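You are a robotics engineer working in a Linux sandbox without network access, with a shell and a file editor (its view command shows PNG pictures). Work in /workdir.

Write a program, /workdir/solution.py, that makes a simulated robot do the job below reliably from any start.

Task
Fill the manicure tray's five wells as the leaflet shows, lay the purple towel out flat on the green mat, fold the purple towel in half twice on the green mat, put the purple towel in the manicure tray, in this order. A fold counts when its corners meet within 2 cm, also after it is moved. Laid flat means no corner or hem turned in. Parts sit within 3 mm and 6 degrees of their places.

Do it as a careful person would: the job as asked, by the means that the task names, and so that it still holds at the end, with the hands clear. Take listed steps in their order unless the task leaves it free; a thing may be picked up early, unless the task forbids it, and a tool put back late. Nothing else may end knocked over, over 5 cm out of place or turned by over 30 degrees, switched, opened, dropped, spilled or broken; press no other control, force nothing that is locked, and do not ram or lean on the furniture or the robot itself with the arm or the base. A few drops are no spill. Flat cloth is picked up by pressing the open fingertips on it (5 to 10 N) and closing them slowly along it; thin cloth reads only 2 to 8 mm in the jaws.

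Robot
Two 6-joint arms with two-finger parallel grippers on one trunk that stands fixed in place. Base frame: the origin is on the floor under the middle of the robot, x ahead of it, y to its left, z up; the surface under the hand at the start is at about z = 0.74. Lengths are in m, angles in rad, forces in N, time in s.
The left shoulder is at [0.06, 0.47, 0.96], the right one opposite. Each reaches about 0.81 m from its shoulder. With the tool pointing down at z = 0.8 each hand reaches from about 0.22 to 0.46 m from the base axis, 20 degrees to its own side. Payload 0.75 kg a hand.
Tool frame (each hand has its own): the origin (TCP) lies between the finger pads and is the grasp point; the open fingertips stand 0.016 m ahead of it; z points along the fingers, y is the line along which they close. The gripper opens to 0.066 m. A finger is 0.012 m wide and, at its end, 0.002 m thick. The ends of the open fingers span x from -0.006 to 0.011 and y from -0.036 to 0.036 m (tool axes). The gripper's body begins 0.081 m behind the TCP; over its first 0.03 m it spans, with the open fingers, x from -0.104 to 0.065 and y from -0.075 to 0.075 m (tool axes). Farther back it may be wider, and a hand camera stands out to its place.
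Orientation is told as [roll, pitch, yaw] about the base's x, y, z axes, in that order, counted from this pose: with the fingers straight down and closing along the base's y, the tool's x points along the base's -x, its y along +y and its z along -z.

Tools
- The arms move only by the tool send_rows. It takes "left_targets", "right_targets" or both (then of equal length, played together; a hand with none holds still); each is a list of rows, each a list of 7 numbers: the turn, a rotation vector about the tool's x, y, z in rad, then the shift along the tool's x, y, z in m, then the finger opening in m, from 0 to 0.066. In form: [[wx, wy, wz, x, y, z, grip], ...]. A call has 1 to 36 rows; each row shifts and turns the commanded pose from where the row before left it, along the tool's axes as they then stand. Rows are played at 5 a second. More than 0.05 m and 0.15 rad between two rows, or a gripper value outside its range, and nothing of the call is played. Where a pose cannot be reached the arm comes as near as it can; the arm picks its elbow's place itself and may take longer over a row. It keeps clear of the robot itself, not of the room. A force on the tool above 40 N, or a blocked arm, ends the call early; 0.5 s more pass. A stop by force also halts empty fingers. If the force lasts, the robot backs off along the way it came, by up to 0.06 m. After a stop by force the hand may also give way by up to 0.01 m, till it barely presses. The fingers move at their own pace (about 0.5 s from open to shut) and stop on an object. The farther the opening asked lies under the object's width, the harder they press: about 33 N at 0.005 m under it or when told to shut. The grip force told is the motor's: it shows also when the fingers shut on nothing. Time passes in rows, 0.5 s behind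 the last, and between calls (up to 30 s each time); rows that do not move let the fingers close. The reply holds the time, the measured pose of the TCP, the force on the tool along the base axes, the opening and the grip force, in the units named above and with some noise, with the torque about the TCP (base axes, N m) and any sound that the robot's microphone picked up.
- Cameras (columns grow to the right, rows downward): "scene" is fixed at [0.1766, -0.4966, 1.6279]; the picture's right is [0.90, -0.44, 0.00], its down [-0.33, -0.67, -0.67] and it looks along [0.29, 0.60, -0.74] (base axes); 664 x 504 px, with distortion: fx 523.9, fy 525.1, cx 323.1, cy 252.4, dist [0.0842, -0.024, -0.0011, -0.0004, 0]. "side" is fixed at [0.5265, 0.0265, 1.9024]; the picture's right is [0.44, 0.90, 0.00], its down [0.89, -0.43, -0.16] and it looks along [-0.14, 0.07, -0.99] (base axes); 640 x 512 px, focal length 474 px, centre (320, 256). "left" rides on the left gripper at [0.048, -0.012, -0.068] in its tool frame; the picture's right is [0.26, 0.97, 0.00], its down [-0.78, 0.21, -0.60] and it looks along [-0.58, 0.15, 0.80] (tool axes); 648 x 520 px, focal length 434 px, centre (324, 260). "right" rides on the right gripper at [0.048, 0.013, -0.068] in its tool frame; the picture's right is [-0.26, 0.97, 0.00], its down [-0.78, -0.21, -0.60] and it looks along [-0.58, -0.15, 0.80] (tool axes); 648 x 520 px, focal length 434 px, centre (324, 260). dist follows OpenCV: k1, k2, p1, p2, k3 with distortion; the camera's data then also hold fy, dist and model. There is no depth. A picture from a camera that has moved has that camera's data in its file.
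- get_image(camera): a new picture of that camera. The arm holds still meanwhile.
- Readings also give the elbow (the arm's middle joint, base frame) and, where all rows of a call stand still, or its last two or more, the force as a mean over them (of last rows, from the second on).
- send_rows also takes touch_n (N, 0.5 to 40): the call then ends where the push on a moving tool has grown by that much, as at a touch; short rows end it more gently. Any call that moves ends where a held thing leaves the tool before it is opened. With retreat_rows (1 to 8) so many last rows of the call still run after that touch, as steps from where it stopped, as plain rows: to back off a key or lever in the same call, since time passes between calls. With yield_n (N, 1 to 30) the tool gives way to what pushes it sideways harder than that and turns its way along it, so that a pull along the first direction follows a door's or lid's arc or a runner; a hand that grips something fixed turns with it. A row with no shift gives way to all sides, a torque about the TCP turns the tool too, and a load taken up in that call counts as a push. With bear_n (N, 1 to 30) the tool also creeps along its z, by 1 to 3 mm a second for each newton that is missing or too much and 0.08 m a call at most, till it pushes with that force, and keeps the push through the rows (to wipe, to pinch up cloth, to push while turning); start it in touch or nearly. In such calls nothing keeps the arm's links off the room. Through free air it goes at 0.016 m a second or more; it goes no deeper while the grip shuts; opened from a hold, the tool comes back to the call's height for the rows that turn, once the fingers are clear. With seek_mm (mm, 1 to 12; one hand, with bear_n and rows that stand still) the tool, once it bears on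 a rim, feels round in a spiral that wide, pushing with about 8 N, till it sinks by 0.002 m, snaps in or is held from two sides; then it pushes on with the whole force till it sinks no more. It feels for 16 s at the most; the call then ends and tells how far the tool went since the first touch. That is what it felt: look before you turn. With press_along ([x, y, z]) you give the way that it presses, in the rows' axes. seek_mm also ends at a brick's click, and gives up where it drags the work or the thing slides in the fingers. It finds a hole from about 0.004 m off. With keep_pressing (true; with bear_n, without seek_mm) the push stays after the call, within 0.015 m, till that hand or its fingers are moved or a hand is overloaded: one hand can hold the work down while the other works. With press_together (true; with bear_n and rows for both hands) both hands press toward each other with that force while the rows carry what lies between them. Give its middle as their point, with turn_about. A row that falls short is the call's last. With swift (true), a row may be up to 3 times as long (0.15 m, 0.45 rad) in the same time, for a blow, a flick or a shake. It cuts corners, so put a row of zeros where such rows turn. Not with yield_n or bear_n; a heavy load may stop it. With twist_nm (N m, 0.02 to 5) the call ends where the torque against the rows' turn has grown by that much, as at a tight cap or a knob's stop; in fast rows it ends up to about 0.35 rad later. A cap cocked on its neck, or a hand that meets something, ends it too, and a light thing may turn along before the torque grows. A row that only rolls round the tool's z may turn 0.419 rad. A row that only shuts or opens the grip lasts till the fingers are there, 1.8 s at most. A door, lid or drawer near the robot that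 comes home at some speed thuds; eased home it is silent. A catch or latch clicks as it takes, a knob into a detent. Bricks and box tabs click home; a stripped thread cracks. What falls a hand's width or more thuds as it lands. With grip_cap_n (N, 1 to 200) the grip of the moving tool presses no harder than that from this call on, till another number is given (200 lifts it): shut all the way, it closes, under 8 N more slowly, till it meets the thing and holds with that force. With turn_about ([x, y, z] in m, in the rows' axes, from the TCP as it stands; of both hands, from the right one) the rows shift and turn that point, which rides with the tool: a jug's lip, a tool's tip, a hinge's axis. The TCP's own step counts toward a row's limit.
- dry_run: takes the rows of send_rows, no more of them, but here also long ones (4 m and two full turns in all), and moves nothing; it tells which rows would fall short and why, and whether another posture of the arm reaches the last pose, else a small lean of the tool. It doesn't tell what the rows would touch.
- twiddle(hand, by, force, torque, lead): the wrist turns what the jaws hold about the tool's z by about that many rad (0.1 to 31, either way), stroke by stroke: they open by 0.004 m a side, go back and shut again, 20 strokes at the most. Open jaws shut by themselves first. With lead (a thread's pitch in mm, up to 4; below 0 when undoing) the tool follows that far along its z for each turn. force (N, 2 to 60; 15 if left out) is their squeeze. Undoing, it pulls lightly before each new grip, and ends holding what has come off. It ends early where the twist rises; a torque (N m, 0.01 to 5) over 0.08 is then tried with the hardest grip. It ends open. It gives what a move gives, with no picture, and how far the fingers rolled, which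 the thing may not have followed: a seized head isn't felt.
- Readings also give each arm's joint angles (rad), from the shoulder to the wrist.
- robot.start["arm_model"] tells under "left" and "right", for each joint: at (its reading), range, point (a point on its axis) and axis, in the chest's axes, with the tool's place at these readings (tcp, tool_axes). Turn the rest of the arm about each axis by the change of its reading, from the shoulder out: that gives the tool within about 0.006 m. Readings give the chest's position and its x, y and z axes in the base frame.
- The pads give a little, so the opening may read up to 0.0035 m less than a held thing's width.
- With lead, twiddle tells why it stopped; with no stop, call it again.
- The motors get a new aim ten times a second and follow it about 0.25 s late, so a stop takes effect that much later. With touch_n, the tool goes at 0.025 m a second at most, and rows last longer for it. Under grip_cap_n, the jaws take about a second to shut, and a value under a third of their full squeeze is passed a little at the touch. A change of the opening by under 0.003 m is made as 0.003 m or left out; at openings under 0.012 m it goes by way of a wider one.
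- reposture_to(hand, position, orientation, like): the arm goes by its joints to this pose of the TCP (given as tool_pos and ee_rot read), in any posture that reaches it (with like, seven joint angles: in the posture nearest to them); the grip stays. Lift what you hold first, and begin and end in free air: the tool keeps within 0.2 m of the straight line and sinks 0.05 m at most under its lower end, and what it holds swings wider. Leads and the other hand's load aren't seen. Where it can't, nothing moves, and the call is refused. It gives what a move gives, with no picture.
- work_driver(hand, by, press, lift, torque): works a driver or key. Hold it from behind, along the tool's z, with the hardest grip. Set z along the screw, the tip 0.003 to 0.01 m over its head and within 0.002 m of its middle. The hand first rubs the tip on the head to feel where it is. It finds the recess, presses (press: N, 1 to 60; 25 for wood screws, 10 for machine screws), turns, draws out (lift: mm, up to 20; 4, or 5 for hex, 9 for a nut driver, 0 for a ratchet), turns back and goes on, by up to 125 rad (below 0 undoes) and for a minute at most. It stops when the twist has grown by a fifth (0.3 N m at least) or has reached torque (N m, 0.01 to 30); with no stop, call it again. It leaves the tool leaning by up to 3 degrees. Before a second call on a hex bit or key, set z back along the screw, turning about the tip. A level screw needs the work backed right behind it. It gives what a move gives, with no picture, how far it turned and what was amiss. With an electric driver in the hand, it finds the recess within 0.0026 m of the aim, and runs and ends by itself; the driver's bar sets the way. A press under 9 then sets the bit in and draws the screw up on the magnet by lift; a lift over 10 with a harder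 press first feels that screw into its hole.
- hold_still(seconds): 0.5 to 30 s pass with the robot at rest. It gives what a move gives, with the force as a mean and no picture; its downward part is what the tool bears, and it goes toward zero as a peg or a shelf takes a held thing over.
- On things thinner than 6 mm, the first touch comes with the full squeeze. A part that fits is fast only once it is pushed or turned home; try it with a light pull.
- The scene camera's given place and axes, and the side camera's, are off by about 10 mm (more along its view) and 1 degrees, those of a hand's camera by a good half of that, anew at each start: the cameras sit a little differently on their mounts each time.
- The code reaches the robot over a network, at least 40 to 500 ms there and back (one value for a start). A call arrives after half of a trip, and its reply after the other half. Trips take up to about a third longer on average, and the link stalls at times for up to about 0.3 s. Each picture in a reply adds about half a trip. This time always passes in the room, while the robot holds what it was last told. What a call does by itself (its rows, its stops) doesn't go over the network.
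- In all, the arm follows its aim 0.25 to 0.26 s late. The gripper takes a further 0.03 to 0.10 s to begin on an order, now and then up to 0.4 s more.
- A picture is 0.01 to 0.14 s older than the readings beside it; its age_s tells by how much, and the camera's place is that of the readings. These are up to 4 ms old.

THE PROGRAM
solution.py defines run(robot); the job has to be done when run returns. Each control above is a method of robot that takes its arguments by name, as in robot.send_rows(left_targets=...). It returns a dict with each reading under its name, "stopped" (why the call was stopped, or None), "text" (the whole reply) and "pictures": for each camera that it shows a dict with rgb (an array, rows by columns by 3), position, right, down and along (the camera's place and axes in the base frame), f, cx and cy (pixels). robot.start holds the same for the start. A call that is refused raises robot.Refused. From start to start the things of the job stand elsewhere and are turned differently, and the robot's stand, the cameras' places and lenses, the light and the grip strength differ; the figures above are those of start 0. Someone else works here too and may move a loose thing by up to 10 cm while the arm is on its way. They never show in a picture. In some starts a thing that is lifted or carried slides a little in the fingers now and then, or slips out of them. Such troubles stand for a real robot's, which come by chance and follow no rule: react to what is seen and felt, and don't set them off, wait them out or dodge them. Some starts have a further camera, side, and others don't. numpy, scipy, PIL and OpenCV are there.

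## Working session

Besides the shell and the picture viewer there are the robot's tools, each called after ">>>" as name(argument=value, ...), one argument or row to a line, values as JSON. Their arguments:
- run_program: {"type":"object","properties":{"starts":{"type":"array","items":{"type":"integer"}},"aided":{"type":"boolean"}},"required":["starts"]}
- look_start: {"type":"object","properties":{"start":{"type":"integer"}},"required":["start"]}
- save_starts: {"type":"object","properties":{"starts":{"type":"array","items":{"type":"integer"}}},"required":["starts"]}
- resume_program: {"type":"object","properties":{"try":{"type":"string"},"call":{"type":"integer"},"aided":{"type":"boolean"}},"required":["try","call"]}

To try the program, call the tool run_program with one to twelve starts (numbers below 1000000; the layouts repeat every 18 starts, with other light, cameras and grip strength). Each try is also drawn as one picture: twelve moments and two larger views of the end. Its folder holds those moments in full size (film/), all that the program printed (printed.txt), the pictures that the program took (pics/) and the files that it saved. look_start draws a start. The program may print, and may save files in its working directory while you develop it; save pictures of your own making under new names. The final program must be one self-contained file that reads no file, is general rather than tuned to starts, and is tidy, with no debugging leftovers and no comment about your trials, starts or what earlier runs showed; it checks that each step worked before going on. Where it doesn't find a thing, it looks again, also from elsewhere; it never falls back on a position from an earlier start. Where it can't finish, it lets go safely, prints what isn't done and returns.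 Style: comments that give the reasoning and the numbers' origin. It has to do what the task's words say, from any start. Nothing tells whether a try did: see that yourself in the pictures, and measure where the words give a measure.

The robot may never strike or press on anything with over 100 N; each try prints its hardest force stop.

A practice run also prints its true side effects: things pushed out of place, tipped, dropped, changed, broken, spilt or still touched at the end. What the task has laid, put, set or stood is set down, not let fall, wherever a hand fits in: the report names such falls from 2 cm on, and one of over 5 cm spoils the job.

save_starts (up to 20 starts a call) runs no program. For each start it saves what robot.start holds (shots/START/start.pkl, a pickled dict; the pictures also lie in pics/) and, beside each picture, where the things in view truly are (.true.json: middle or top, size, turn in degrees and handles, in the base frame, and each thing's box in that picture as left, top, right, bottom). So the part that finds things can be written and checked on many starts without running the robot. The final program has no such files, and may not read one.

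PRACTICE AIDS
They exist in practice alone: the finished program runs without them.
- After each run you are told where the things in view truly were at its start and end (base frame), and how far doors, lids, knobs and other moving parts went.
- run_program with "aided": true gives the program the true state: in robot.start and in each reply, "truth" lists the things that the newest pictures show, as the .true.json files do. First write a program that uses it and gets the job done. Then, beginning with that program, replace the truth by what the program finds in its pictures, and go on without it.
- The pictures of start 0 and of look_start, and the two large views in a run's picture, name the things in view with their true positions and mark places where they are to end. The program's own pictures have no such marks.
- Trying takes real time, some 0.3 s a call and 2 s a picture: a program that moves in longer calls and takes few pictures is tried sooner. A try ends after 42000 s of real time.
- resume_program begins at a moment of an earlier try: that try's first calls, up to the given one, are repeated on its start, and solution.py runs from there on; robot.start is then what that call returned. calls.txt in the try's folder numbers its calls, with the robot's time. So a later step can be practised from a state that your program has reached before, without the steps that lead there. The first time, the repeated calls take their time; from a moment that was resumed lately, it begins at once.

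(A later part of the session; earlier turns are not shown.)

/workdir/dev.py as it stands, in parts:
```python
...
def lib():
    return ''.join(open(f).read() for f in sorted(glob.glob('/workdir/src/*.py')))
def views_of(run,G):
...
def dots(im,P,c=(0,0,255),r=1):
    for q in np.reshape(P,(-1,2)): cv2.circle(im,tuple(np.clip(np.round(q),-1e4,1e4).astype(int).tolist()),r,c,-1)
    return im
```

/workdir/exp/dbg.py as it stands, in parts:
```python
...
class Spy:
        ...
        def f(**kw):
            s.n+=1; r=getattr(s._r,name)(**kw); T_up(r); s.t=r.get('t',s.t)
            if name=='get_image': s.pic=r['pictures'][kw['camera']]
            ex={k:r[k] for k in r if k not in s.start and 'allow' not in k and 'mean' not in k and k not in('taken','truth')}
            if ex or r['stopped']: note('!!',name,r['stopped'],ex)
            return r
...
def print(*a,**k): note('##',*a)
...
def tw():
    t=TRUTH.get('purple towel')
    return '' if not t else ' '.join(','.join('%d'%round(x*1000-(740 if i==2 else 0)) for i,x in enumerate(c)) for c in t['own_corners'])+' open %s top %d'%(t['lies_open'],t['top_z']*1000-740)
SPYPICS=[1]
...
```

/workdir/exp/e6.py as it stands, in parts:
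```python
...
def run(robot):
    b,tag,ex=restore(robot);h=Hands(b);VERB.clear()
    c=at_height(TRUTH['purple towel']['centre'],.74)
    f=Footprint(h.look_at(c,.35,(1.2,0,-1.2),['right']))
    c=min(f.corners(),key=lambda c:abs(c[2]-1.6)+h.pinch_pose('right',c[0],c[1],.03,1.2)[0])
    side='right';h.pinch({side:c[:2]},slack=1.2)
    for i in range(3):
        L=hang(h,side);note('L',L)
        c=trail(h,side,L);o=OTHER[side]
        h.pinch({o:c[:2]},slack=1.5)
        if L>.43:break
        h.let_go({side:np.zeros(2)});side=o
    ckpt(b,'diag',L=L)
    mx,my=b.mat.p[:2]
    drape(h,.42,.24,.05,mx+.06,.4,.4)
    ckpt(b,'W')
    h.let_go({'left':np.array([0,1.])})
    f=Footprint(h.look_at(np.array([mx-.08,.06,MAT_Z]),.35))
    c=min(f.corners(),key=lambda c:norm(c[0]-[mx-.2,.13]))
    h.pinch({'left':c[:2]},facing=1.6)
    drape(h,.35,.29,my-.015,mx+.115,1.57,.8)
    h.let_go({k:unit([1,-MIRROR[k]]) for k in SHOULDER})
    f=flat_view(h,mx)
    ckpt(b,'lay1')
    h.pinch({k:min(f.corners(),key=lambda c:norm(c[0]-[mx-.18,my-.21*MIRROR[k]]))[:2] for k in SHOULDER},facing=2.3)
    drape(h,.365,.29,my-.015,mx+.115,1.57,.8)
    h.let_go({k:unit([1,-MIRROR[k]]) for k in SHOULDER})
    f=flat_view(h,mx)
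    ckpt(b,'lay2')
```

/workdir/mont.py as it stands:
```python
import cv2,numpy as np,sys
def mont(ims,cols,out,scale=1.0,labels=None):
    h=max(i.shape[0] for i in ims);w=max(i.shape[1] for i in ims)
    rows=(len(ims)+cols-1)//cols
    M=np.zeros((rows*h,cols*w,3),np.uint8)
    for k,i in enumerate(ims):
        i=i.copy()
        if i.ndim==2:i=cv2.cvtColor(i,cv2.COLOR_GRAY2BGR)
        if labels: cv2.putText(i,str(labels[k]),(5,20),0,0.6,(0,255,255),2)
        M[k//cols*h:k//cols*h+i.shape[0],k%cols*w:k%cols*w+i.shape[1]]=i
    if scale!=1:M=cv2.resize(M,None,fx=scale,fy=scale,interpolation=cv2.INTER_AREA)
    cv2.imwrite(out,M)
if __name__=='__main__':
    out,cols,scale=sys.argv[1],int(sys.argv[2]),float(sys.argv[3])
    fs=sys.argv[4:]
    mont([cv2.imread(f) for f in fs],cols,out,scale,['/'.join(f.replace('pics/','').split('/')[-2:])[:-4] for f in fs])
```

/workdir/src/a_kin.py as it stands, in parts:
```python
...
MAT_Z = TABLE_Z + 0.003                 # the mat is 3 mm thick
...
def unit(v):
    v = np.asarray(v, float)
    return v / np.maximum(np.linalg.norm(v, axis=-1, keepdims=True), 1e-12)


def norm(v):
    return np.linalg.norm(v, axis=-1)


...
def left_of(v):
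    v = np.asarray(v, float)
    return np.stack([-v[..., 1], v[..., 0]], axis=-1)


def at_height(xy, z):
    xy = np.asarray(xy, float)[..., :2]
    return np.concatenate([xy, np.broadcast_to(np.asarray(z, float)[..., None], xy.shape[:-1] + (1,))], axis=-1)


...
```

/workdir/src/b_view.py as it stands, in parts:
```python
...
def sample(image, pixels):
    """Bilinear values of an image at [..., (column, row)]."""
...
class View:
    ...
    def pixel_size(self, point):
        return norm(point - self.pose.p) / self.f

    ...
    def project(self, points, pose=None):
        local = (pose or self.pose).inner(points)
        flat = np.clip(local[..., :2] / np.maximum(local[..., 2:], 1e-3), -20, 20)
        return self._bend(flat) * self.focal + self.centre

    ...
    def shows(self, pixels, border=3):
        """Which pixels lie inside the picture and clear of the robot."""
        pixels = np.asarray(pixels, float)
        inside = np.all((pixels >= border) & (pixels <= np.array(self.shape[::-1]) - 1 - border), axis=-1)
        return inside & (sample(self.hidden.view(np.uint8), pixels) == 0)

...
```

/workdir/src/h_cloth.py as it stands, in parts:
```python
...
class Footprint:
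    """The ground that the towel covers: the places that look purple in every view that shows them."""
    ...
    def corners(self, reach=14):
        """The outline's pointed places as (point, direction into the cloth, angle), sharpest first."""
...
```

View /workdir/v/m.png

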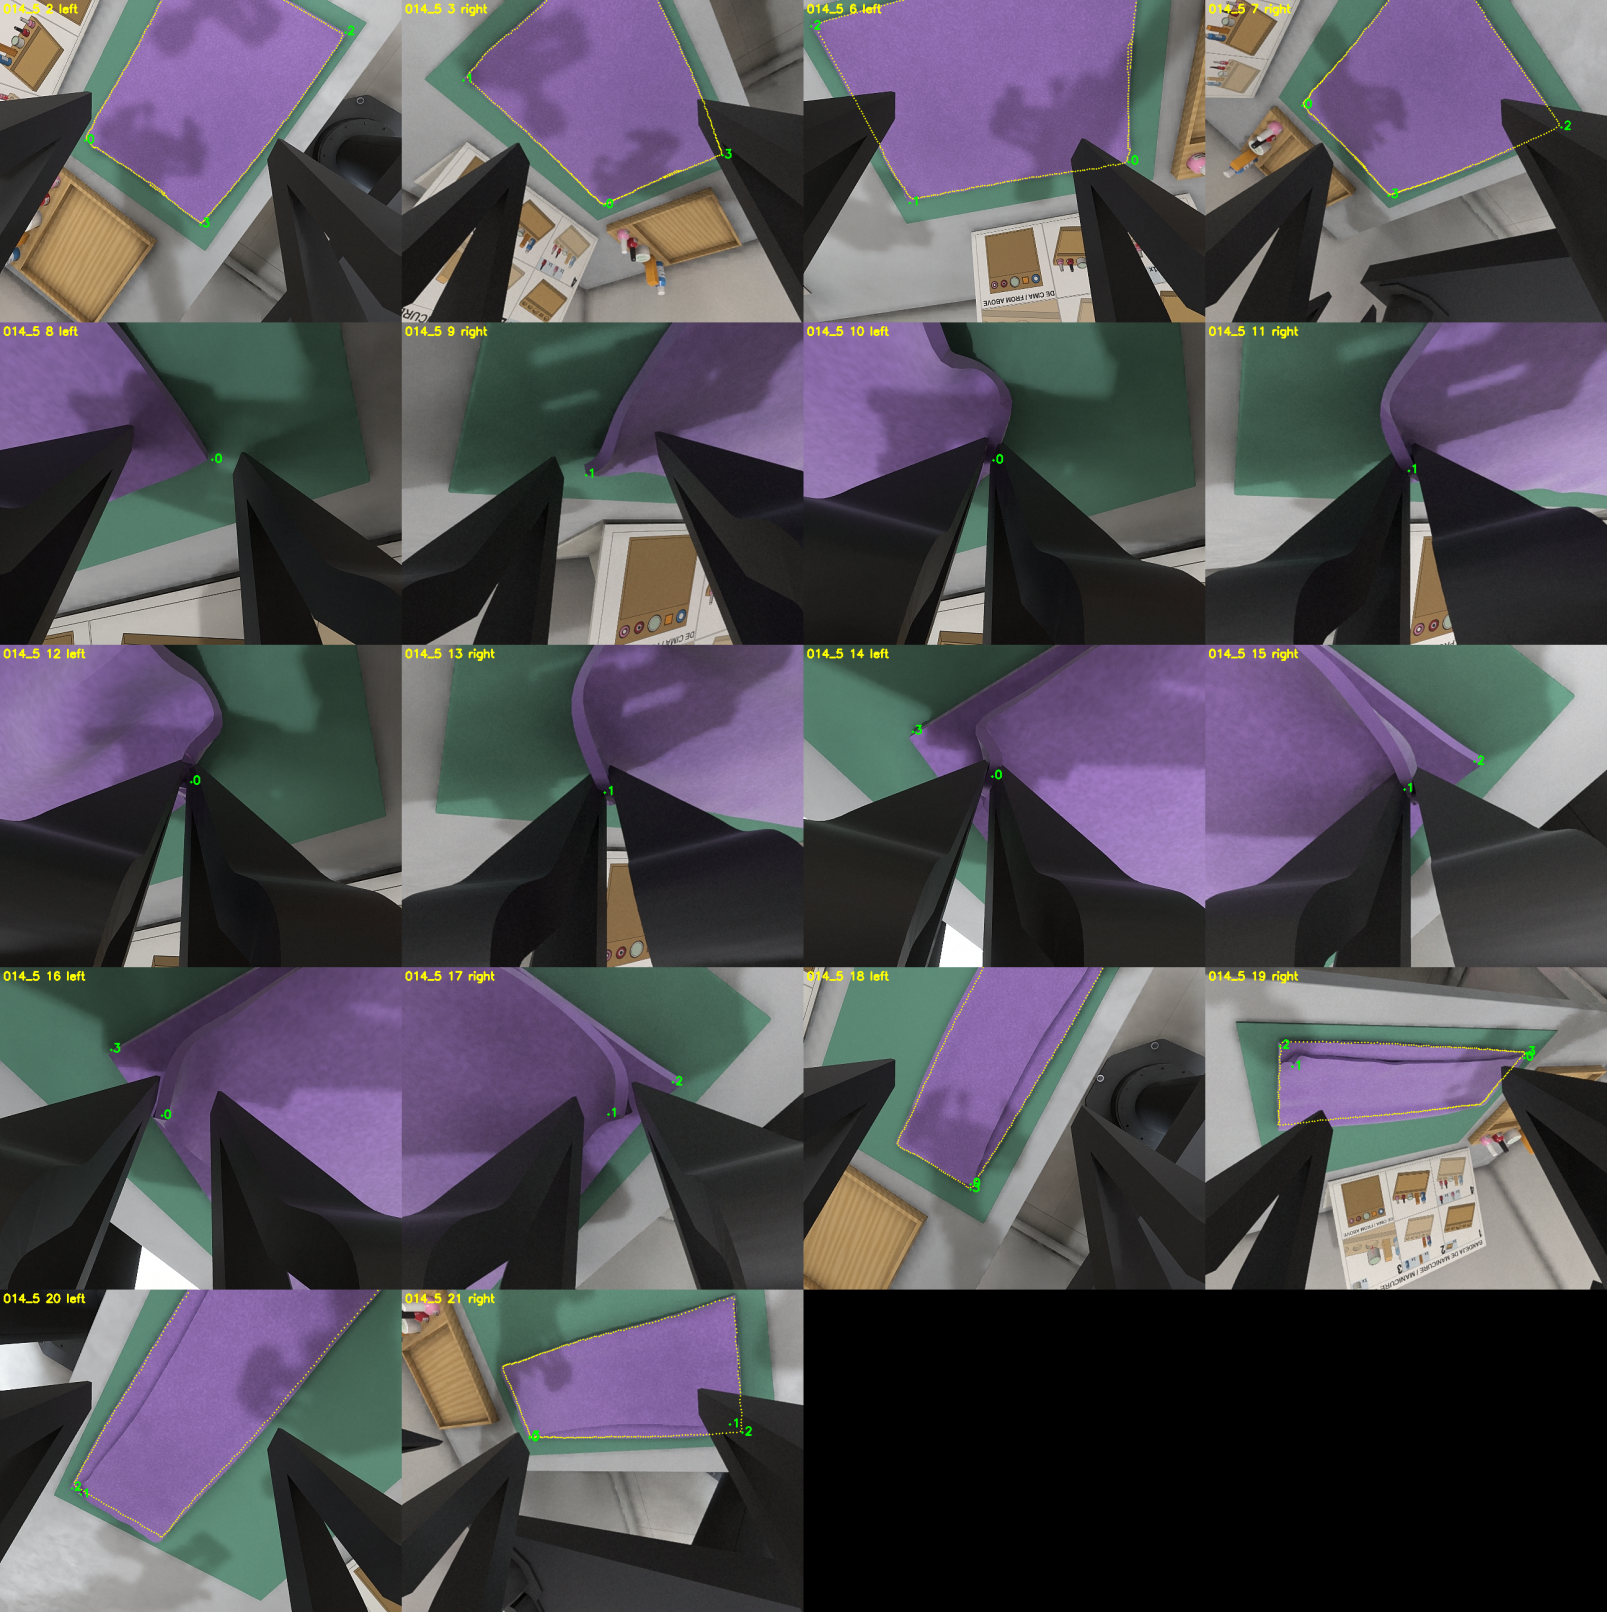

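```bash
cd /workdir && C=1 python3 show.py 4 0.62 014_5 22:27 29:34 35:40 42:47
```

```text
(no output)
```

View /workdir/v/m.png

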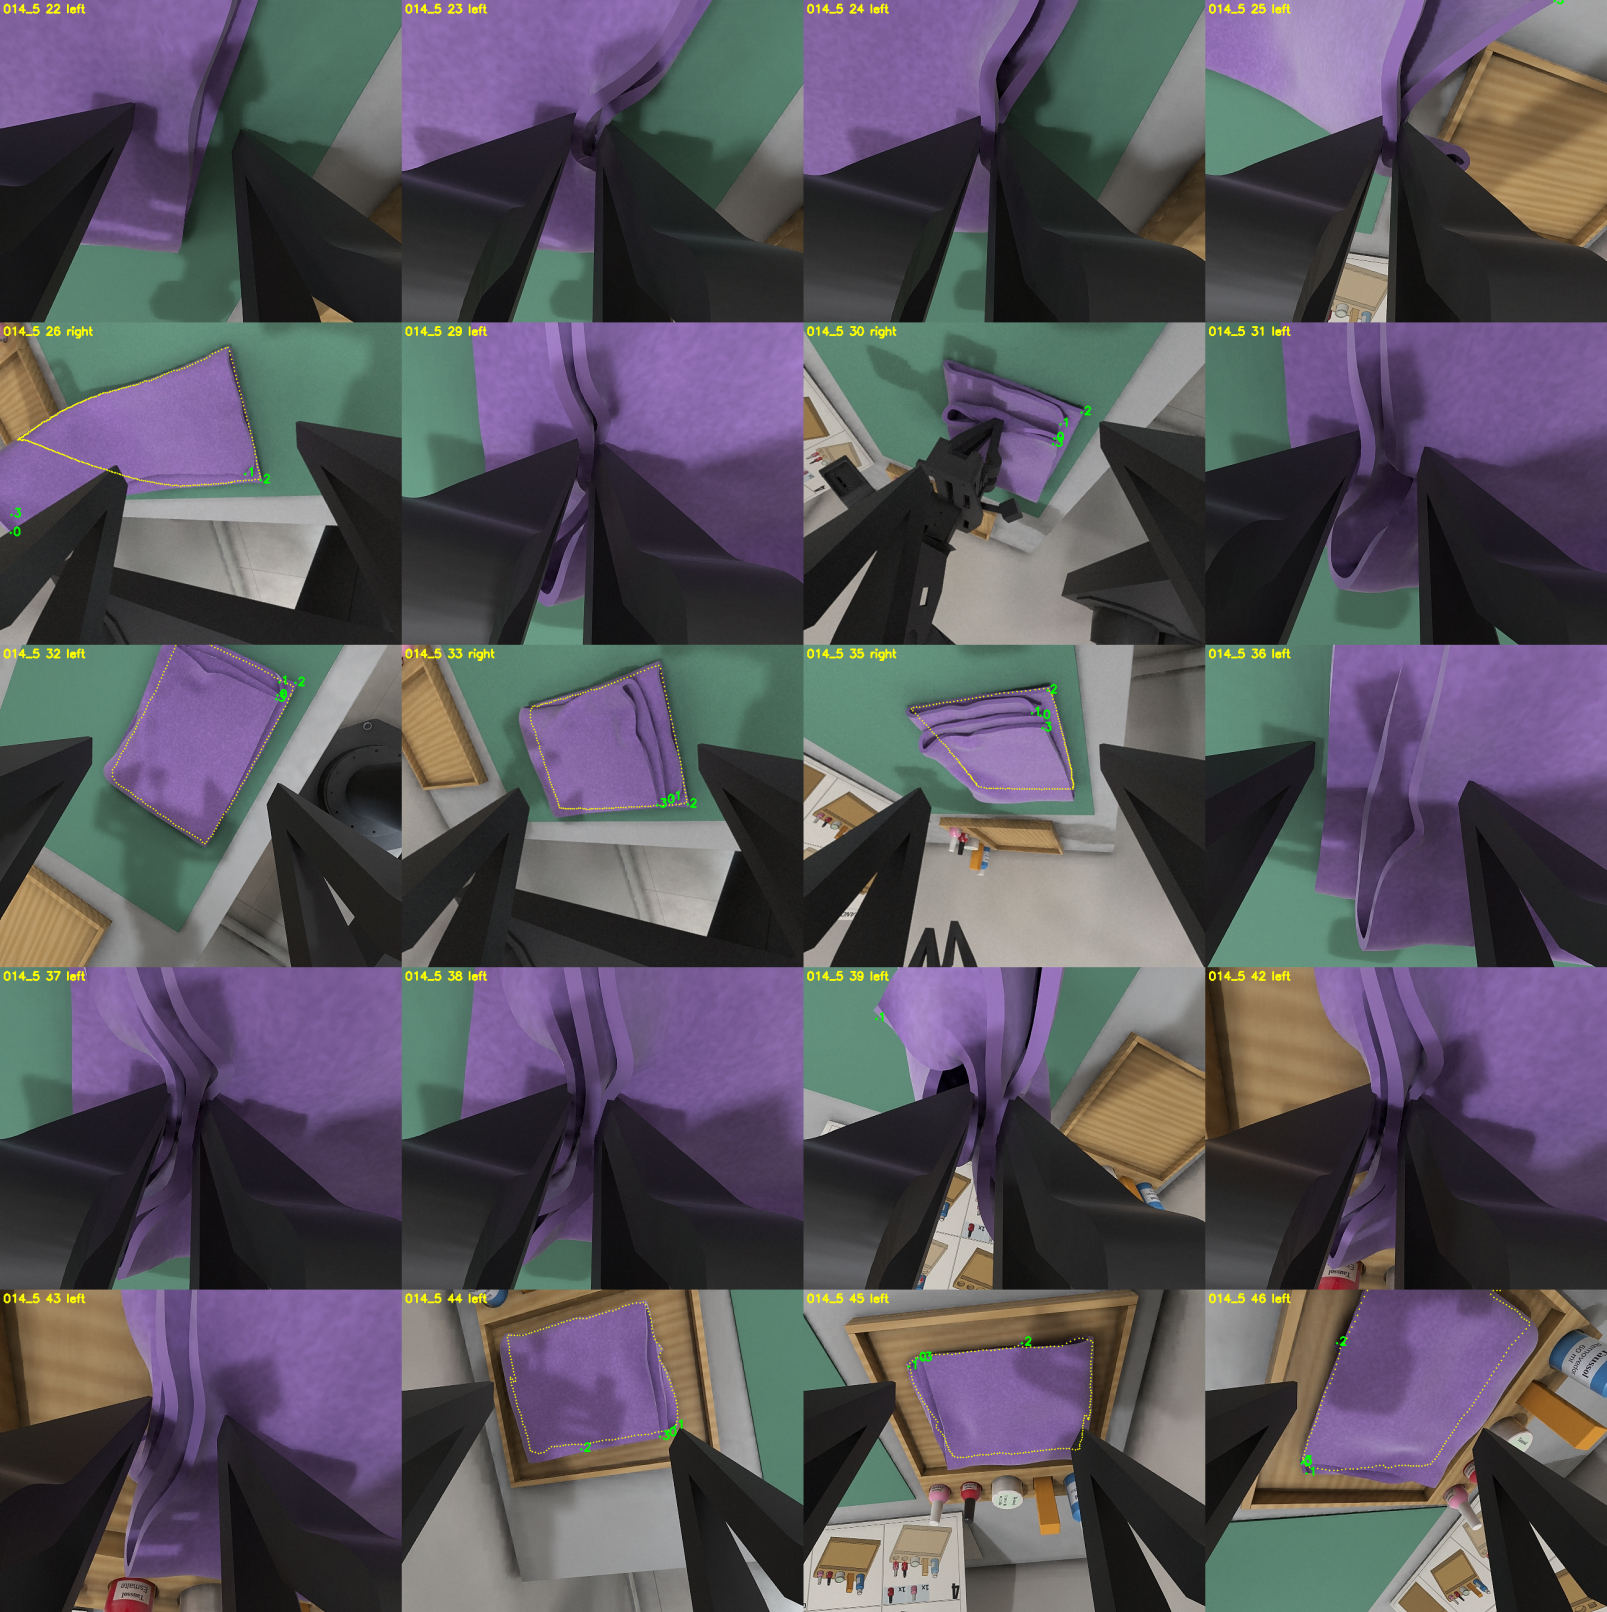

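```bash
cd /workdir; ls -l --time-style=full-iso runs/013_start5/ runs/014_start5 | cut -c25-100; awk 'NR>=370' runs/014_start5/calls.txt | awk '{printf "%s:%s%s ", $1,$2,substr($4,1,1)}'
```

```text
     8365 1970-01-01 00:00:00.000000000 +0000 calls.txt
    52400 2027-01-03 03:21:34.393006658 +0000 ckpt_52.pkl
     4096 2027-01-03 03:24:53.694726959 +0000 film
   981106 1970-01-01 00:00:00.000000000 +0000 film.png
 18928193 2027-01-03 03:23:04.926731844 +0000 log.pkl
     3919 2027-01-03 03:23:04.939585750 +0000 notes.txt
     4096 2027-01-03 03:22:55.539606847 +0000 pics
      241 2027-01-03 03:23:04.939585750 +0000 printed.txt
   106156 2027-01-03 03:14:15.290755629 +0000 solution.py



    10235 1970-01-01 00:00:00.000000000 +0000 calls.txt
    52700 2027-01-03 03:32:22.942131644 +0000 ckpt_40.pkl
    52672 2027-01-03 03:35:40.218697925 +0000 ckpt_74.pkl
     4096 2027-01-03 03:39:55.878686443 +0000 film
   950664 1970-01-01 00:00:00.000000000 +0000 film.png
 23435264 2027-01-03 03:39:37.634687262 +0000 log.pkl
     3700 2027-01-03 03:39:37.644308354 +0000 notes.txt
     4096 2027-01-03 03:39:36.872672828 +0000 pics
       42 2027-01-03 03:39:37.644308354 +0000 printed.txt
   110639 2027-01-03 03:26:57.166964063 +0000 solution.py
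370:578.4g 371:578.6g 372:578.8g 373:585.1s 374:585.2g 375:585.4g 376:593.5s 377:594.3s 378:594.4g 379:594.6g 380:599.8s 381:599.9g 382:600.1g 383:606.2s 384:607.2s 385:608.4s 386:610.0s 387:610.1g 388:610.3g 389:613.4s 390:613.5g 391:613.7g 392:615.4s 393:615.5g 394:615.7g 395:620.3s 396:621.3s 397:622.5s 398:622.5g 399:622.7g 400:624.7s 401:624.8g 402:624.9g 403:627.1s 404:628.2s 405:636.3s 406:636.4g 407:636.6g 408:642.3s 409:642.4g 410:642.6g 411:648.1s 412:651.2s 413:652.2s 414:653.2s 415:654.6s 416:654.6g 417:657.8s 418:658.0g 419:660.0s 420:660.1g 421:663.6s 422:663.7g 423:669.0s 424:669.1g 425:674.0s 426:674.1g 427:677.9s 428:678.0g 429:683.2s 430:684.4s 431:685.6s 432:685.7g 433:685.9g 434:687.6s 435:687.7g 436:689.8s 437:691.0s 438:695.8s 439:695.8g 440:696.0g 441:704.1s 442:705.1s 443:705.2g 444:705.4g 445:709.4s 446:715.1s 447:716.1s 448:717.1s 449:718.7s 450:718.8g 451:722.7s 452:722.8g 453:724.5s 454:724.5g 455:729.9s 456:730.0g 457:730.1g 458:730.3g 459:735.1s 460:741.1s 461:742.3s 462:743.5s 463:743.6g 464:745.5s 465:745.6g 466:747.8s 467:748.7s 468:754.4s 469:754.5g 470:759.8s 471:759.9g 472:762.8s 473:762.9g 
```

```bash
cd /workdir && cat > zoom.py <<'E'
"""zoom.py cols halfsize_m run idx:corner ... : crops round true corners"""
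import sys,os
from dev import *
G={};exec(lib(),G);globals().update({k:v for k,v in G.items() if k[:2]!='__'})
ims=[];lab=[];H=float(sys.argv[2]);S=int(os.environ.get('S',400))
for a in sys.argv[3:]:
    if '_' in a: V=views_of(a.replace('_','_start'),G);r=a;continue
    i,k=map(int,a.split(':'));v=V[i];C=np.array(v.e['truth']['purple towel']['own_corners'])
    c=v.project(C[k:k+1])[0];h=H/v.pixel_size(C[k]);s=S/2/h
    M=np.array([[s,0,S/2-s*c[0]],[0,s,S/2-s*c[1]]]);im=cv2.warpAffine(v.bgr,M,(S,S),flags=cv2.INTER_CUBIC)
    im=(255*(im/255.)**.75).astype(np.uint8)
    for j,q in enumerate(v.project(C)*s+M[:,2]): dots(im,q,(0,255,0),2)
    for pts,col in v.e.get('pts',[]):
        if len(pts)<10: dots(im,v.project(np.array(pts))*s+M[:,2],col,2)
    ims.append(im);lab.append(f'{r} {i}')
mont(ims,int(sys.argv[1]),'v/m.png',1,lab)
E
python3 zoom.py 4 .045 014_5 10:0 11:1 16:0 17:1 18:0 19:1 20:1 26:1 30:1 33:1 35:1 45:1
```

```text
(no output)
```

View /workdir/v/m.png

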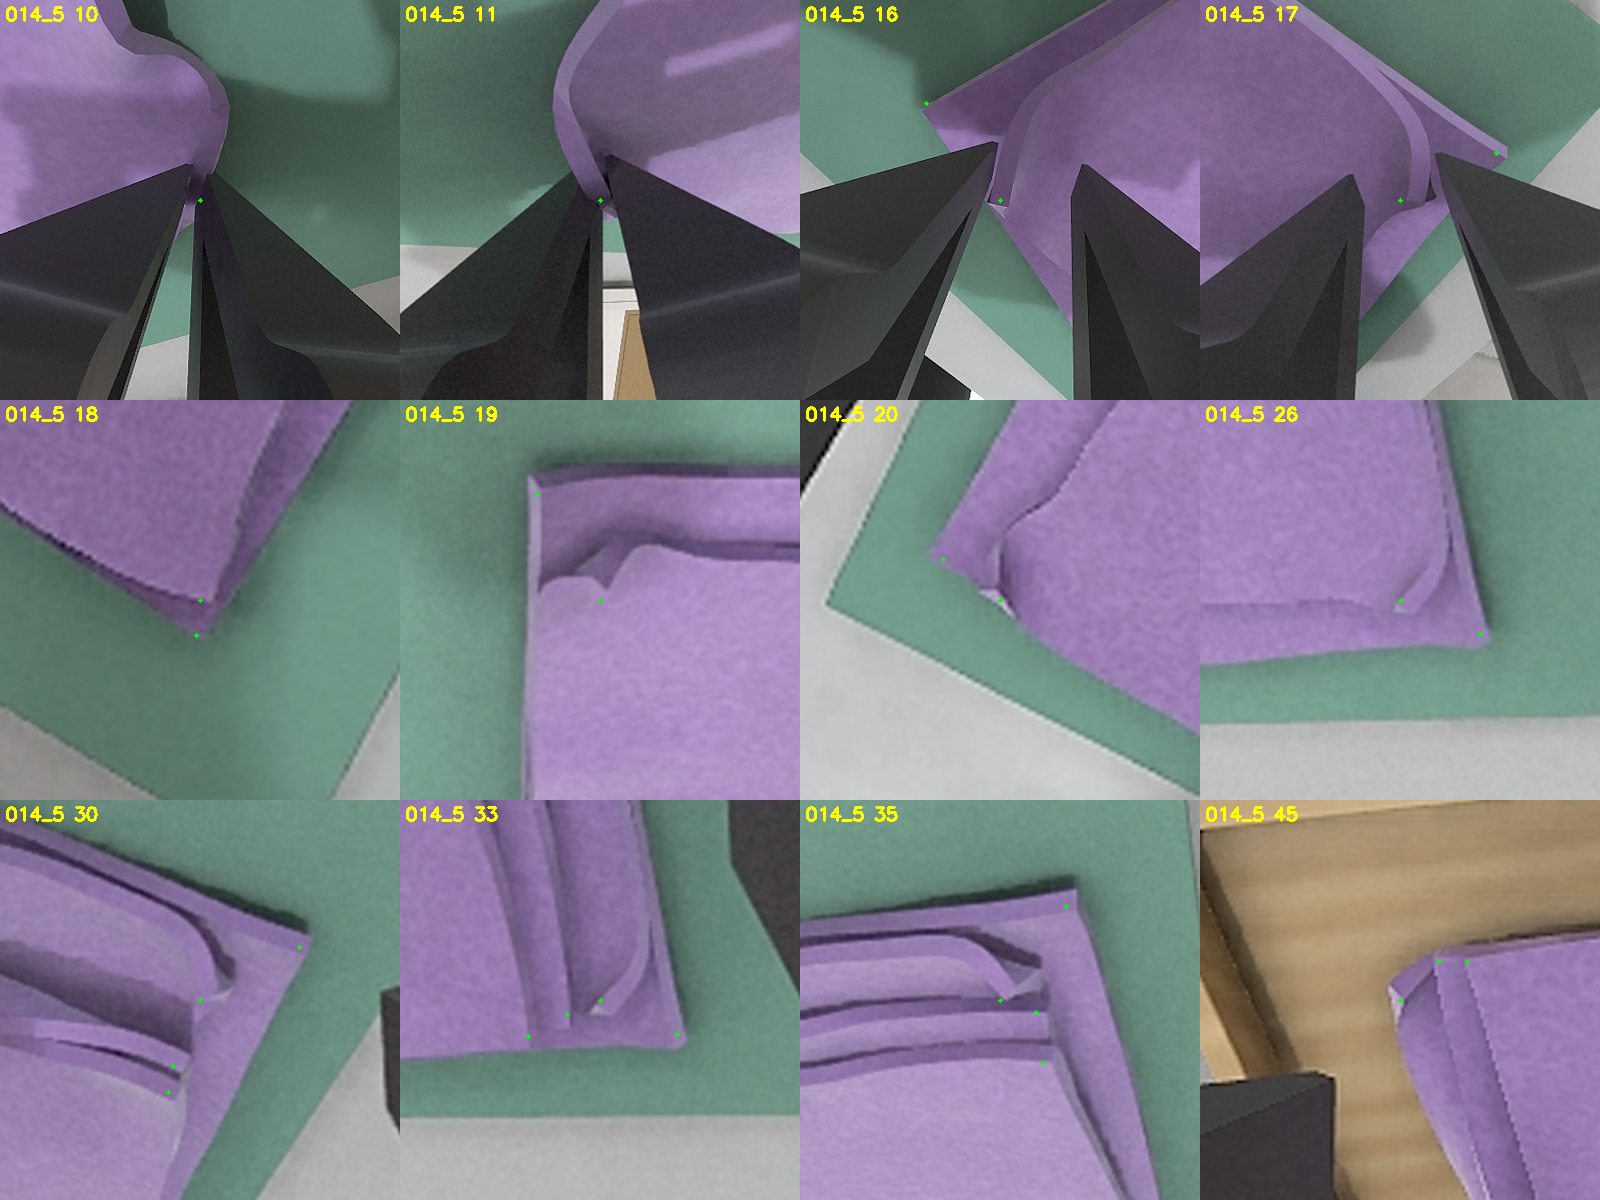

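```bash
cd /workdir && cat src/g_filling.py
```

```text
# ======================================================================================
# Step 1: filling the wells
# ======================================================================================

# The grasps that are weighed: from which side of the part the hand comes, and how far it leans
# from the part's axis. The strong leans reach far wells and stand a fallen part up again.
BEARINGS = np.arange(24) * np.pi / 12
LEANS = np.array([0.0, 0.2, 0.4, 0.55, 0.7, 0.82, -0.2, -0.4, -0.55, -0.7, -0.82, -0.97])
PAD = np.array([FINGER_MIDDLE, 0.0, 0.008])   # the point of the tool that goes on the part's axis
APPROACH = 0.065                              # the last stretch to a grasp runs along the fingers
SET_DOWN = 0.004                              # a command this much too deep presses with 2 to 3 N
PART_GRIP = 22                                # N; firm, and yet kind to thin plastic and foam
# Where to aim, try after try, in mm outward from the arm and to its left. A part that misses its
# well is pushed outward by the yielding arm, so the first try is a little on the near side.
AIMS = np.array([(-0.5, 0), (-2, 0), (1, 0), (-0.7, 1.5), (-0.7, -1.5), (-3.3, 0), (-0.5, 0)]) / 1000
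SURE = 0.5                                    # credit above which a fit is believed; empty ground gets under 0.4


def grasp_on(part, bearing, lean):
    """A tool pose in the part's frame."""
    R = tool_axes(bearing, lean, bearing)
    return Pose(UP * (part.grip_z - PAD[2]) - R @ PAD, R)


class Filling:
    """Brings the five parts into their wells, by way of the mat where one grasp will not do."""

    def __init__(self, bench):
        self.bench, self.rig = bench, bench.rig
        self.label_known = set()

    def well(self, part):
        return self.bench.tray @ part.well

    def run(self):
        waiting = list(PARTS)
        while waiting:
            part = self.next_of(waiting)
            self.seat(part)
            waiting.remove(part)

    def next_of(self, waiting):
        """The next part in the leaflet's order, unless it would bar the hand's way to another one's well."""
        places, ease = self.bench.places, {}
        for part in waiting:
            self.bench.places = {**places, part: self.well(part)}
            ease[part] = min([max(self.ratings(side, other, self.well(other)).max() for side in SHOULDER)
                              for other in waiting if other is not part], default=np.inf)
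            self.bench.places = places
            if ease[part] > 0.5:
                break
        return max(ease, key=ease.get)

    def seat(self, part):
        """Move a part, in as many goes as it takes, until it is seen in its well."""
        for _ in range(16):
            try:
                if self.bench.loads:   # still in the hand after a setback: set it down for a new grip
                    self.put(next(iter(self.bench.loads)), part, direct=False)
                if self.seated(part, self.locate(part)):
                    return
                self.put(self.pick(part), part)
            except Setback as setback:
                print(f"{part.name}: {setback}")
                self.recover()
        raise Failure(f"the {part.name} could not be put in its well")

    def seated(self, part, pose):
        # A part that is down in its well is held within 1 mm by it; one on the brim stands 14 mm
        # higher or leans. The bounds lie in between, with room for the error of the fit.
        off = self.well(part).inv() @ pose
        return norm(off.p[:2]) < 0.004 and off.p[2] < 0.006 and off.R[2, 2] > np.cos(0.1)

    def recover(self):
        for side in SHOULDER:
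            if side in self.bench.loads and not self.holds(side):
                part, held = self.bench.loads.pop(side)
                self.bench.places[part] = Pose(self.bench.ground((self.rig.tool(side) @ held).p), np.eye(3))
                self.label_known.discard(part)
            rise = 0.025 if side in self.bench.loads else max(0.0, TRAVEL_Z - self.rig.aim[side].p[2])
            self.rig.move(side, self.rig.aim[side].shifted(UP * rise), 0.02)
            self.rig.refresh_command(side)
            if side not in self.bench.loads:
                self.rig.set_jaws({side: [OPEN]})

    def holds(self, side):
        return self.rig.width(side) > 0.006

    # ---- finding ----

    def find_parts(self, views, parts):
        self.bench.find_heap(views)
        spots = self.bench.ground(Grid(*WORK_AREA, 0.005).xy.reshape(-1, 2))
        local = self.bench.mat.inner(spots)
        spots = spots[(local[:, 0] > TABLE_FRONT - 0.02) & (local[:, 1] < WALL_Y) & (local[:, 1] > OTHER_KIT[1][1])]
        for part in parts:
            well = self.well(part)
            pose, credit = fit_part(best_views(views, well.outer(part.middle), 4), part, [well], loose_modes(0.001))
            if credit < 0.7:
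                pose, credit = max((pose, credit), search_part(views, part, spots), key=lambda fit: fit[1])
            self.bench.places.pop(part, None)
            self.label_known.discard(part)
            if credit > 0.35:
                self.bench.places[part] = pose

    def nearer_arm(self, point):
        return min(SHOULDER, key=lambda side: norm(point - SHOULDER[side]))

    def close_view(self, point, offsets, distance=0.2):
        """A picture of a point from near by, turned from the arm's own direction by one of the offsets."""
        side = self.nearer_arm(point)
        for farther in (0.0, 0.04, 0.09, 0.16):
            for offset in offsets:
                tool = self.bench.viewpoint(side, point, heading(outward(side, point)) + offset, distance + farther,
                                            lean=0.35 * np.cos(offset))
                if tool:
                    self.make_way(side, tool)
                    self.bench.travel({side: tool}, self.bench.low_height(side, tool), rest=1)
                    return [self.rig.look(side)]
        return []

    def make_way(self, side, tool):
        other = OTHER[side]
        if self.bench.apart(side, tool) < 0.15 or MIRROR[other] * self.rig.aim[other].p[1] > -0.2:
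            self.bench.travel({other: self.bench.hub(other)})

    def locate(self, part):
        """The part's pose from close up. If it is not where it was, the whole bench is searched."""
        for search in range(3):
            if search or part not in self.bench.places:
                self.find_parts(self.bench.sweep(), PARTS if search < 2 else [part])
            guess = self.bench.places.get(part)
            if guess is None:
                continue
            middle = guess.outer(UP * part.height / 2)
            views = self.close_view(middle, (0.8, 0.4, 0.0)) + self.close_view(middle, (-0.8, -0.4, 1.4))
            if not self.bench.register(views) and not search:
                continue
            pose, credit = fit_resting(views, part, guess, 0.003)
            tilted, tilted_credit = fit_part(views, part, [pose], loose_modes(0.003, 0.1, 0.15))
            if tilted_credit > credit + 0.15 and tilted.R[2, 2] < np.cos(0.08):
                pose, credit = tilted, tilted_credit
            if credit > SURE:
                if part.label and upright(pose) and not self.seated(part, pose):
                    pose = self.turn_to_label(views, part, pose)
                self.bench.places[part] = pose
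                return pose
        raise Setback("it is nowhere to be seen")

    def turn_to_label(self, views, part, pose):
        """The pose with its x axis on the label; looks from more sides until an edge of that shows."""
        middle = pose.outer(UP * part.height / 2)
        angle, doubt = read_label(views, part, pose)
        for offsets in ((2.3, 2.0, 1.7), (-2.3, -2.0, -1.7)):
            if doubt < 0.06:
                break
            views = views + self.close_view(middle, offsets)
            angle, doubt = read_label(views, part, pose)
        if doubt < 0.06 or part not in self.label_known:
            pose = Pose(pose.p, pose.R @ turn_z(angle))
        if doubt < 0.06:
            self.label_known.add(part)
        return pose

    # ---- planning ----

    def rate(self, side, part, pose, grasp):
        """How good a grasp is with the part at a pose; minus infinity if it cannot be had."""
        tool = pose @ grasp
        before = tool.ahead(-APPROACH)
        if abs(tool.R[2, 1]) > 0.2 or tool.R[2, 2] > -0.5:   # jaws must close level, and come from above
            return -np.inf
        if not all(reachable(side, stop, 0.02) for stop in (tool, before, tool.shifted(UP * 0.08))):
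            return -np.inf
        if not self.bench.allows(side, tool):
            return -np.inf
        stops = (tool, tool.ahead(-0.02), tool.shifted(UP * 0.025), before)
        body = self.bench.gap(np.vstack([arm_points(side, stop) for stop in stops[::3]]), [part])
        jaws = self.bench.gap(np.vstack([stop.outer(jaw_points(part.grip_width + 0.01)) for stop in stops]),
                              [part, "tray"], ground=False)
        squeeze = max(0.004 - body, 0.001 - jaws, 0.0)   # the shapes are drawn a few millimetres too large
        if squeeze > 0.005:
            return -np.inf
        q = joints_for(side, tool)
        lean = np.arccos(-tool.R[2, 2].clip(-1, 1))
        return (min(body / 0.02, 1) + 1.5 * min(jaws / 0.012, 1) - 0.6 * lean ** 2 - 0.03 * q[5] ** 2 - 0.1 * q[3] ** 2
                + 0.3 * reachable(side, tool, 0.045) - 3 * max(0.4 - q[4], 0.0) - 400 * squeeze)

    def ratings(self, side, part, pose):
        """`rate` for all bearings (rows) and leans (columns)."""
        table = np.full((len(BEARINGS), len(LEANS)), -np.inf)
        if norm(pose.p - SHOULDER[side]) < 0.8:
            for i in range(0, len(BEARINGS), len(BEARINGS) // 4 if part.square else 1):
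                table[i] = [self.rate(side, part, pose, grasp_on(part, BEARINGS[i], lean)) for lean in LEANS]
        return table

    def stages(self, part):
        """Free spots on the mat, where both arms reach, for setting a part down in between."""
        mat = self.bench.mat
        spots = [at_height(xy, MAT_Z) for xy in Grid((0.34, -0.04), (0.52, 0.21), 0.04).xy.reshape(-1, 2)]
        spots = [spot for spot in spots if np.all(np.abs(mat.inner(spot))[:2] < LANDMARKS["mat"][:2] / 2 - 0.035)]
        spots.sort(key=lambda spot: norm(spot[:2] - [0.38, 0.1])
                   - 4 * min(0.07, self.bench.gap(spot + 0.03 * at_height(circle(8), 1), [part], ground=False)))
        return [Pose(spot, np.eye(3)) for spot in spots[:1] + spots[2:8:5]]

    def plan(self, part, now, direct=True):
        """Given each arm's ratings of the grasps as things are: (side, index of the grasp, where to put it)."""
        def best_move(tables, pose, there, spins):
            """The best (worth, side, index, goal) with the part turned at `pose` by one of the spins."""
            moves = [(-np.inf,)]
            for side in tables:
                for spin in spins:
                    total = tables[side] + np.roll(there[side], -spin, axis=0)
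                    moves.append((total.max(), side, np.unravel_index(total.argmax(), total.shape),
                                  Pose(pose.p, pose.R @ turn_z(BEARINGS[spin]))))
            return max(moves, key=lambda move: move[0])

        count = len(BEARINGS)
        well = self.well(part)
        at_well = {side: self.ratings(side, part, well) for side in SHOULDER}
        easiest = max(table.max() for table in at_well.values())
        if easiest == -np.inf:
            raise Failure(f"no hand gets to the well of the {part.name}")
        alike = range(0, count, count if part.label else count // 4 if part.square else 1)
        best = best_move(now, well, at_well, alike if direct else ())
        for stage in self.stages(part):
            if best[0] > max(table.max() for table in now.values()) + easiest - 1.0:
                break
            at_stage = {side: self.ratings(side, part, stage) for side in SHOULDER}
            for spin in range(count):
                first = best_move(now, stage, at_stage, [spin])
                onward = best_move({side: np.roll(at_stage[side], -spin, axis=0) for side in SHOULDER},
                                   well, at_well, alike)[0]
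                # A stage adds two ratings of 2.8 at best, and the handling counts against it. One
                # from which the well is not to be had yet is still better than none.
                best = max(best, (first[0] + max(onward, -10) - 6.3, *first[1:]), key=lambda move: move[0])
        if best[0] == -np.inf:
            raise Setback("no way to take hold of it was found")
        return best[1:]

    def opening_at(self, part, tool):
        """The widest opening that leaves the fingers clear of the neighbours."""
        for opening in np.linspace(OPEN, part.grip_width + 0.008, 7):
            jaws = np.vstack([tool.ahead(-back).outer(jaw_points(opening)) for back in (0, 0.015, 0.03)])
            if self.bench.gap(jaws, [part, "tray"], ground=False) > min(0.008, (opening - part.grip_width) / 2):
                break
        return opening

    # ---- handling ----

    def pick(self, part):
        bench, rig = self.bench, self.rig
        pose = bench.places[part]
        side, (i, j), _ = self.plan(part, {side: self.ratings(side, part, pose) for side in SHOULDER})
        tool = pose @ grasp_on(part, BEARINGS[i], LEANS[j])
        start = tool.ahead(-APPROACH - max(0.0, part.height - part.grip_z - 0.01)).shifted(UP * 0.015)
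        self.make_way(side, tool)
        bench.travel({side: start}, bench.low_height(side, start))
        # Someone may have moved the part meanwhile, so look before and after going down round it.
        rig.creep({side: start.blend(tool, 0.3)}, [1.0])
        self.expect(side, part, pose)
        rig.set_jaws({side: [self.opening_at(part, tool)]})
        rig.creep({side: tool}, [0.45, 0.8, 1.0])
        self.expect(side, part, pose)
        rig.set_jaws({side: [0.0]}, grip_cap_n=PART_GRIP)
        # The jaws centre the part between them and square it up.
        held = rig.tool(side).inv() @ bench.places.pop(part)
        bench.loads[side] = (part, held.shifted([0, -held.outer(UP * part.grip_z)[1], 0]))
        if not self.holds(side):
            raise Setback("the jaws closed on nothing")
        rig.trim[side][5] = max(rig.trim[side][5], 0.0) + 0.008   # friction now works the other way
        rig.move(side, tool.shifted(UP * 0.03), 0.015)
        return side

    def expect(self, side, part, pose):
        seen, credit = fit_part([self.rig.look(side)], part, [pose], loose_modes(0.002, 0.03))
        if credit < 0.4 or norm(seen.p - pose.p) > 0.006:
            raise Setback("it is no longer where it was")

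    def watch_post(self, side, tool, point):
        """Where the other hand sees a held part from, as nearly across the holding hand's view as it can."""
        other = OTHER[side]
        bearing = heading(outward(other, point))
        for distance in np.arange(0.24, 0.8, 0.04):
            post = self.bench.viewpoint(other, point, bearing, distance, lean=0.4, other=tool)
            if post:
                return post
        return self.bench.hub(other, bearing)

    def measure_hold(self, side, looseness=1.0):
        """See with both hand cameras how the part sits in the jaws. Returns its pose."""
        if not self.holds(side):
            raise Setback("it slipped out of the fingers")
        part, held = self.bench.loads[side]
        views = [self.rig.look(camera) for camera in SHOULDER]
        if not self.bench.register(views) and norm(self.rig.aim[side].p - self.bench.tray.p) < 0.25:
            self.rig.move(side, self.rig.aim[side].shifted(UP * 0.03))
            self.find_parts(self.bench.sweep(), [other for other in PARTS if other is not part])
            raise Setback("the tray is no longer where it was")
        tool = self.rig.tool(side)
        guess = tool @ held
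        x, y, z = tool.R.T
        pivot = guess.p - tool.outer(PAD)
        # It can slide and swing in the plane of the jaws, and hardly otherwise.
        modes = [np.r_[0, 0, 0, shift] for shift in (0.004 * looseness * x, 0.001 * y, 0.004 * looseness * z)]
        modes += [np.r_[swing, np.cross(swing, pivot)] for swing in (0.012 * x, 0.08 * looseness * y, 0.012 * z)]
        if not part.square:   # a turn about its own axis does not show
            modes = [mode - np.r_[guess.R[:, 2] * (mode[:3] @ guess.R[:, 2]), 0, 0, 0] for mode in modes]
        pose, credit = fit_part(views, part, [guess], modes)
        if credit < SURE:
            guesses = [guess.nudged(swing * modes[4] / looseness).shifted(-UP * drop)
                       for swing in (0, -2.5, 2.5, -5, 5) for drop in (0.0, 0.008, 0.016)]
            pose, credit = fit_part(views, part, guesses, modes)
        if credit > 0.4:
            self.bench.loads[side] = (part, tool.inv() @ pose)
        return tool @ self.bench.loads[side][1]

    def put(self, side, part, direct=True):
        """Carry the held part to its well, or to a stage on the way, and set it down there."""
        bench = self.bench
        held = bench.loads[side][1]
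        likeness = np.array([[np.trace(grasp_on(part, bearing, lean).R @ held.R) for lean in LEANS]
                             for bearing in BEARINGS])
        goal = self.plan(part, {side: 1000 * (likeness - likeness.max())}, direct)[2]
        in_tray = bench.tray.inv() @ goal
        in_well = norm(in_tray.p - part.well.p) < 1e-3
        start = self.holding_at(side, goal, 0.09)
        self.make_way(side, start)
        bench.travel({side: start}, bench.low_height(side, start), step=0.025)
        bench.travel({OTHER[side]: self.watch_post(side, self.holding_at(side, goal, 0.035), goal.p + UP * 0.05)})
        if in_well:
            pose = self.insert(side, in_tray)
        else:
            self.rig.creep({side: self.holding_at(side, goal, 0.03)}, [0.6, 1.0])
            self.measure_hold(side)
            self.rig.creep({side: self.holding_at(side, goal, 0.012)}, [1.0])
            self.rig.move(side, self.holding_at(side, goal, -SET_DOWN), 0.004, rest=1)
            pose = self.rig.tool(side) @ bench.loads[side][1]
        self.release(side, Pose(at_height(pose.p, goal.p[2]), turn_z(heading(pose.R[:, 0]))))

    def holding_at(self, side, goal, height):
        """The tool pose that has the held part this high above a goal."""
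        return goal.shifted(UP * height) @ self.bench.loads[side][1].inv()

    def insert(self, side, in_tray):
        """Lower the held part into its well; where it hangs on the brim, rise and aim a little aside."""
        rig = self.rig

        def above(height):
            goal = self.bench.tray @ in_tray
            aside = turn_z(heading(outward(side, goal.p))) @ at_height(aim, 0.0)
            tool = self.holding_at(side, goal.shifted(aside), 0.0)
            if (not reachable(side, rig.cal.reading_for(side, tool), 0.0, RESERVE)
                    or self.bench.gap(arm_points(side, tool)) < -0.004):
                raise Setback("it has shifted in the fingers")
            return tool.shifted(UP * height)

        for aim in AIMS:
            rig.move(side, above(0.085), 0.015)
            # Stages are long and the last trim is gentle, since a joint that turns back lags anew.
            rig.creep({side: above(0.05)}, [0.55, 1.0])
            self.measure_hold(side)
            rig.move(side, above(0.032), 0.015)
            rig.retrim(side, 0.6)
            self.measure_hold(side, 0.4)
            rig.move(side, above(0.006), 0.004, rest=1)
            if rig.miss(side)[5] < -0.003:   # a few small circles and twists work it off the chamfer
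                ring = [above(0.005).nudged(0.003 * np.array([0, 0, 20 * x * y, x, y, 0])) for x, y in circle(12)]
                rig.follow({side: ring + [above(0.005)]}, 0.002, rest=1)
            rig.move(side, above(-SET_DOWN), 0.004, rest=1)
            if rig.miss(side)[5] > -SET_DOWN - 0.007:
                pose = self.measure_hold(side)
                if norm(self.bench.tray.inner(pose.p) - in_tray.p) < 0.008 and upright(pose):
                    return pose
        raise Setback("it did not go down into its well")

    def release(self, side, pose):
        part, _ = self.bench.loads.pop(side)
        self.bench.places[part] = pose
        tool = self.rig.aim[side]
        self.rig.set_jaws({side: [part.grip_width + 0.004, self.opening_at(part, tool)]})
        self.rig.trim[side][5] += 0.008
        self.rig.move(side, tool.ahead(-APPROACH - max(0.0, part.height - part.grip_z - 0.01)), 0.012)
        self.rig.move(side, self.rig.aim[side].shifted(UP * 0.03), grips={side: OPEN})
```

```bash
cd /workdir && cat > exp/w.py <<'E'
from dev import *
import itertools
G={};exec(lib(),G);globals().update({k:v for k,v in G.items() if k[:2]!='__'})
np.set_printoptions(precision=2,suppress=True,linewidth=200)
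def steps(view,a,b,z,reach=.014):
    n=left_of(unit(b-a));off=np.arange(-reach,reach,.001)
    px=view.project(at_height(np.linspace(a,b,16)[:,None]+off[:,None]*n,z))
    if not view.shows(px).all(): return np.nan
    p=np.log(sample(view.rgb,px)+.02).mean(0)
    return np.abs(p[3:]-p[:-3]).max()
for run,ids in(('012_start5',[26,27]),('013_start5',[2,3,4,5]),('014_start5',range(2,8))):
    V=views_of(run,G);vs=[V[i] for i in ids];f=Footprint(vs)
    for a,b in itertools.combinations(f.corners(),2):
        if .33<norm(a[0]-b[0])<.42:
            P=np.linspace(a[0],b[0],15)[1:-1]
            E=np.array([[steps(v,p,q,MAT_Z+.008) for v in vs] for p,q in zip(P,P[1:])])
            print(run,a[0],b[0],'\n med',np.nanmedian(E,1),'\n max',np.nanmax(E,1))
E
python3 - < exp/w.py 2>/dev/null
```

```text
012_start5 [ 0.57 -0.15] [0.47 0.16] 
 med [0.26 0.03 0.03 0.02 0.02 0.03 0.02 0.02 0.03 0.05 0.05 0.07] 
 max [0.26 0.04 0.03 0.02 0.03 0.03 0.02 0.02 0.03 0.06 0.07 0.09]
013_start5 [0.58 0.26] [ 0.34 -0.04] 
 med [0.8  0.48 0.44 0.45 0.51 0.57 0.55 0.48 0.51 0.69 0.77 0.7 ] 
 max [0.93 0.74 0.69 0.66 0.69 0.75 0.73 0.68 0.65 0.77 0.88 0.78]
013_start5 [ 0.58 -0.2 ] [0.37 0.08] 
 med [0.15 0.04 0.03 0.02 0.02 0.02 0.02 0.02 0.02 0.03 0.04 0.5 ] 
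 max [0.19 0.05 0.03 0.03 0.02 0.02 0.03 0.03 0.03 0.03 0.04 0.61]
014_start5 [0.48 0.31] [ 0.34 -0.08] 
 med [0.04 0.02 0.02 0.02 0.02 0.02 0.02 0.01 0.02 0.02 0.02 0.05] 
 max [0.06 0.02 0.02 0.03 0.02 0.02 0.02 0.02 0.02 0.02 0.03 0.08]
014_start5 [0.48 0.31] [ 0.63 -0.08] 
 med [0.02 0.02 0.02 0.02 0.02 0.02 0.01 0.02 0.02 0.01 0.02 0.04] 
 max [0.05 0.03 0.03 0.04 0.02 0.03 0.03 0.03 0.02 0.03 0.02 0.05]
014_start5 [0.45 0.3 ] [ 0.34 -0.08] 
 med [0.01 0.02 0.02 0.02 0.02 0.02 0.02 0.02 0.02 0.02 0.02 0.18] 
 max [0.03 0.04 0.05 0.03 0.02 0.03 0.03 0.02 0.02 0.03 0.02 0.2 ]
014_start5 [0.64 0.31] [ 0.63 -0.08] 
 med [0.25 0.28 0.31 0.26 0.35 0.39 0.35 0.33 0.32 0.31 0.31 0.32] 
 max [0.37 0.32 0.4  0.37 0.45 0.51 0.47 0.45 0.47 0.44 0.43 0.43]
014_start5 [ 0.34 -0.08] [0.36 0.31] 
 med [0.55 0.54 0.48 0.55 0.56 0.43 0.43 0.49 0.49 0.48 0.45 0.46] 
 max [0.67 0.71 0.68 0.69 0.61 0.56 0.55 0.55 0.68 0.66 0.6  0.62]
```

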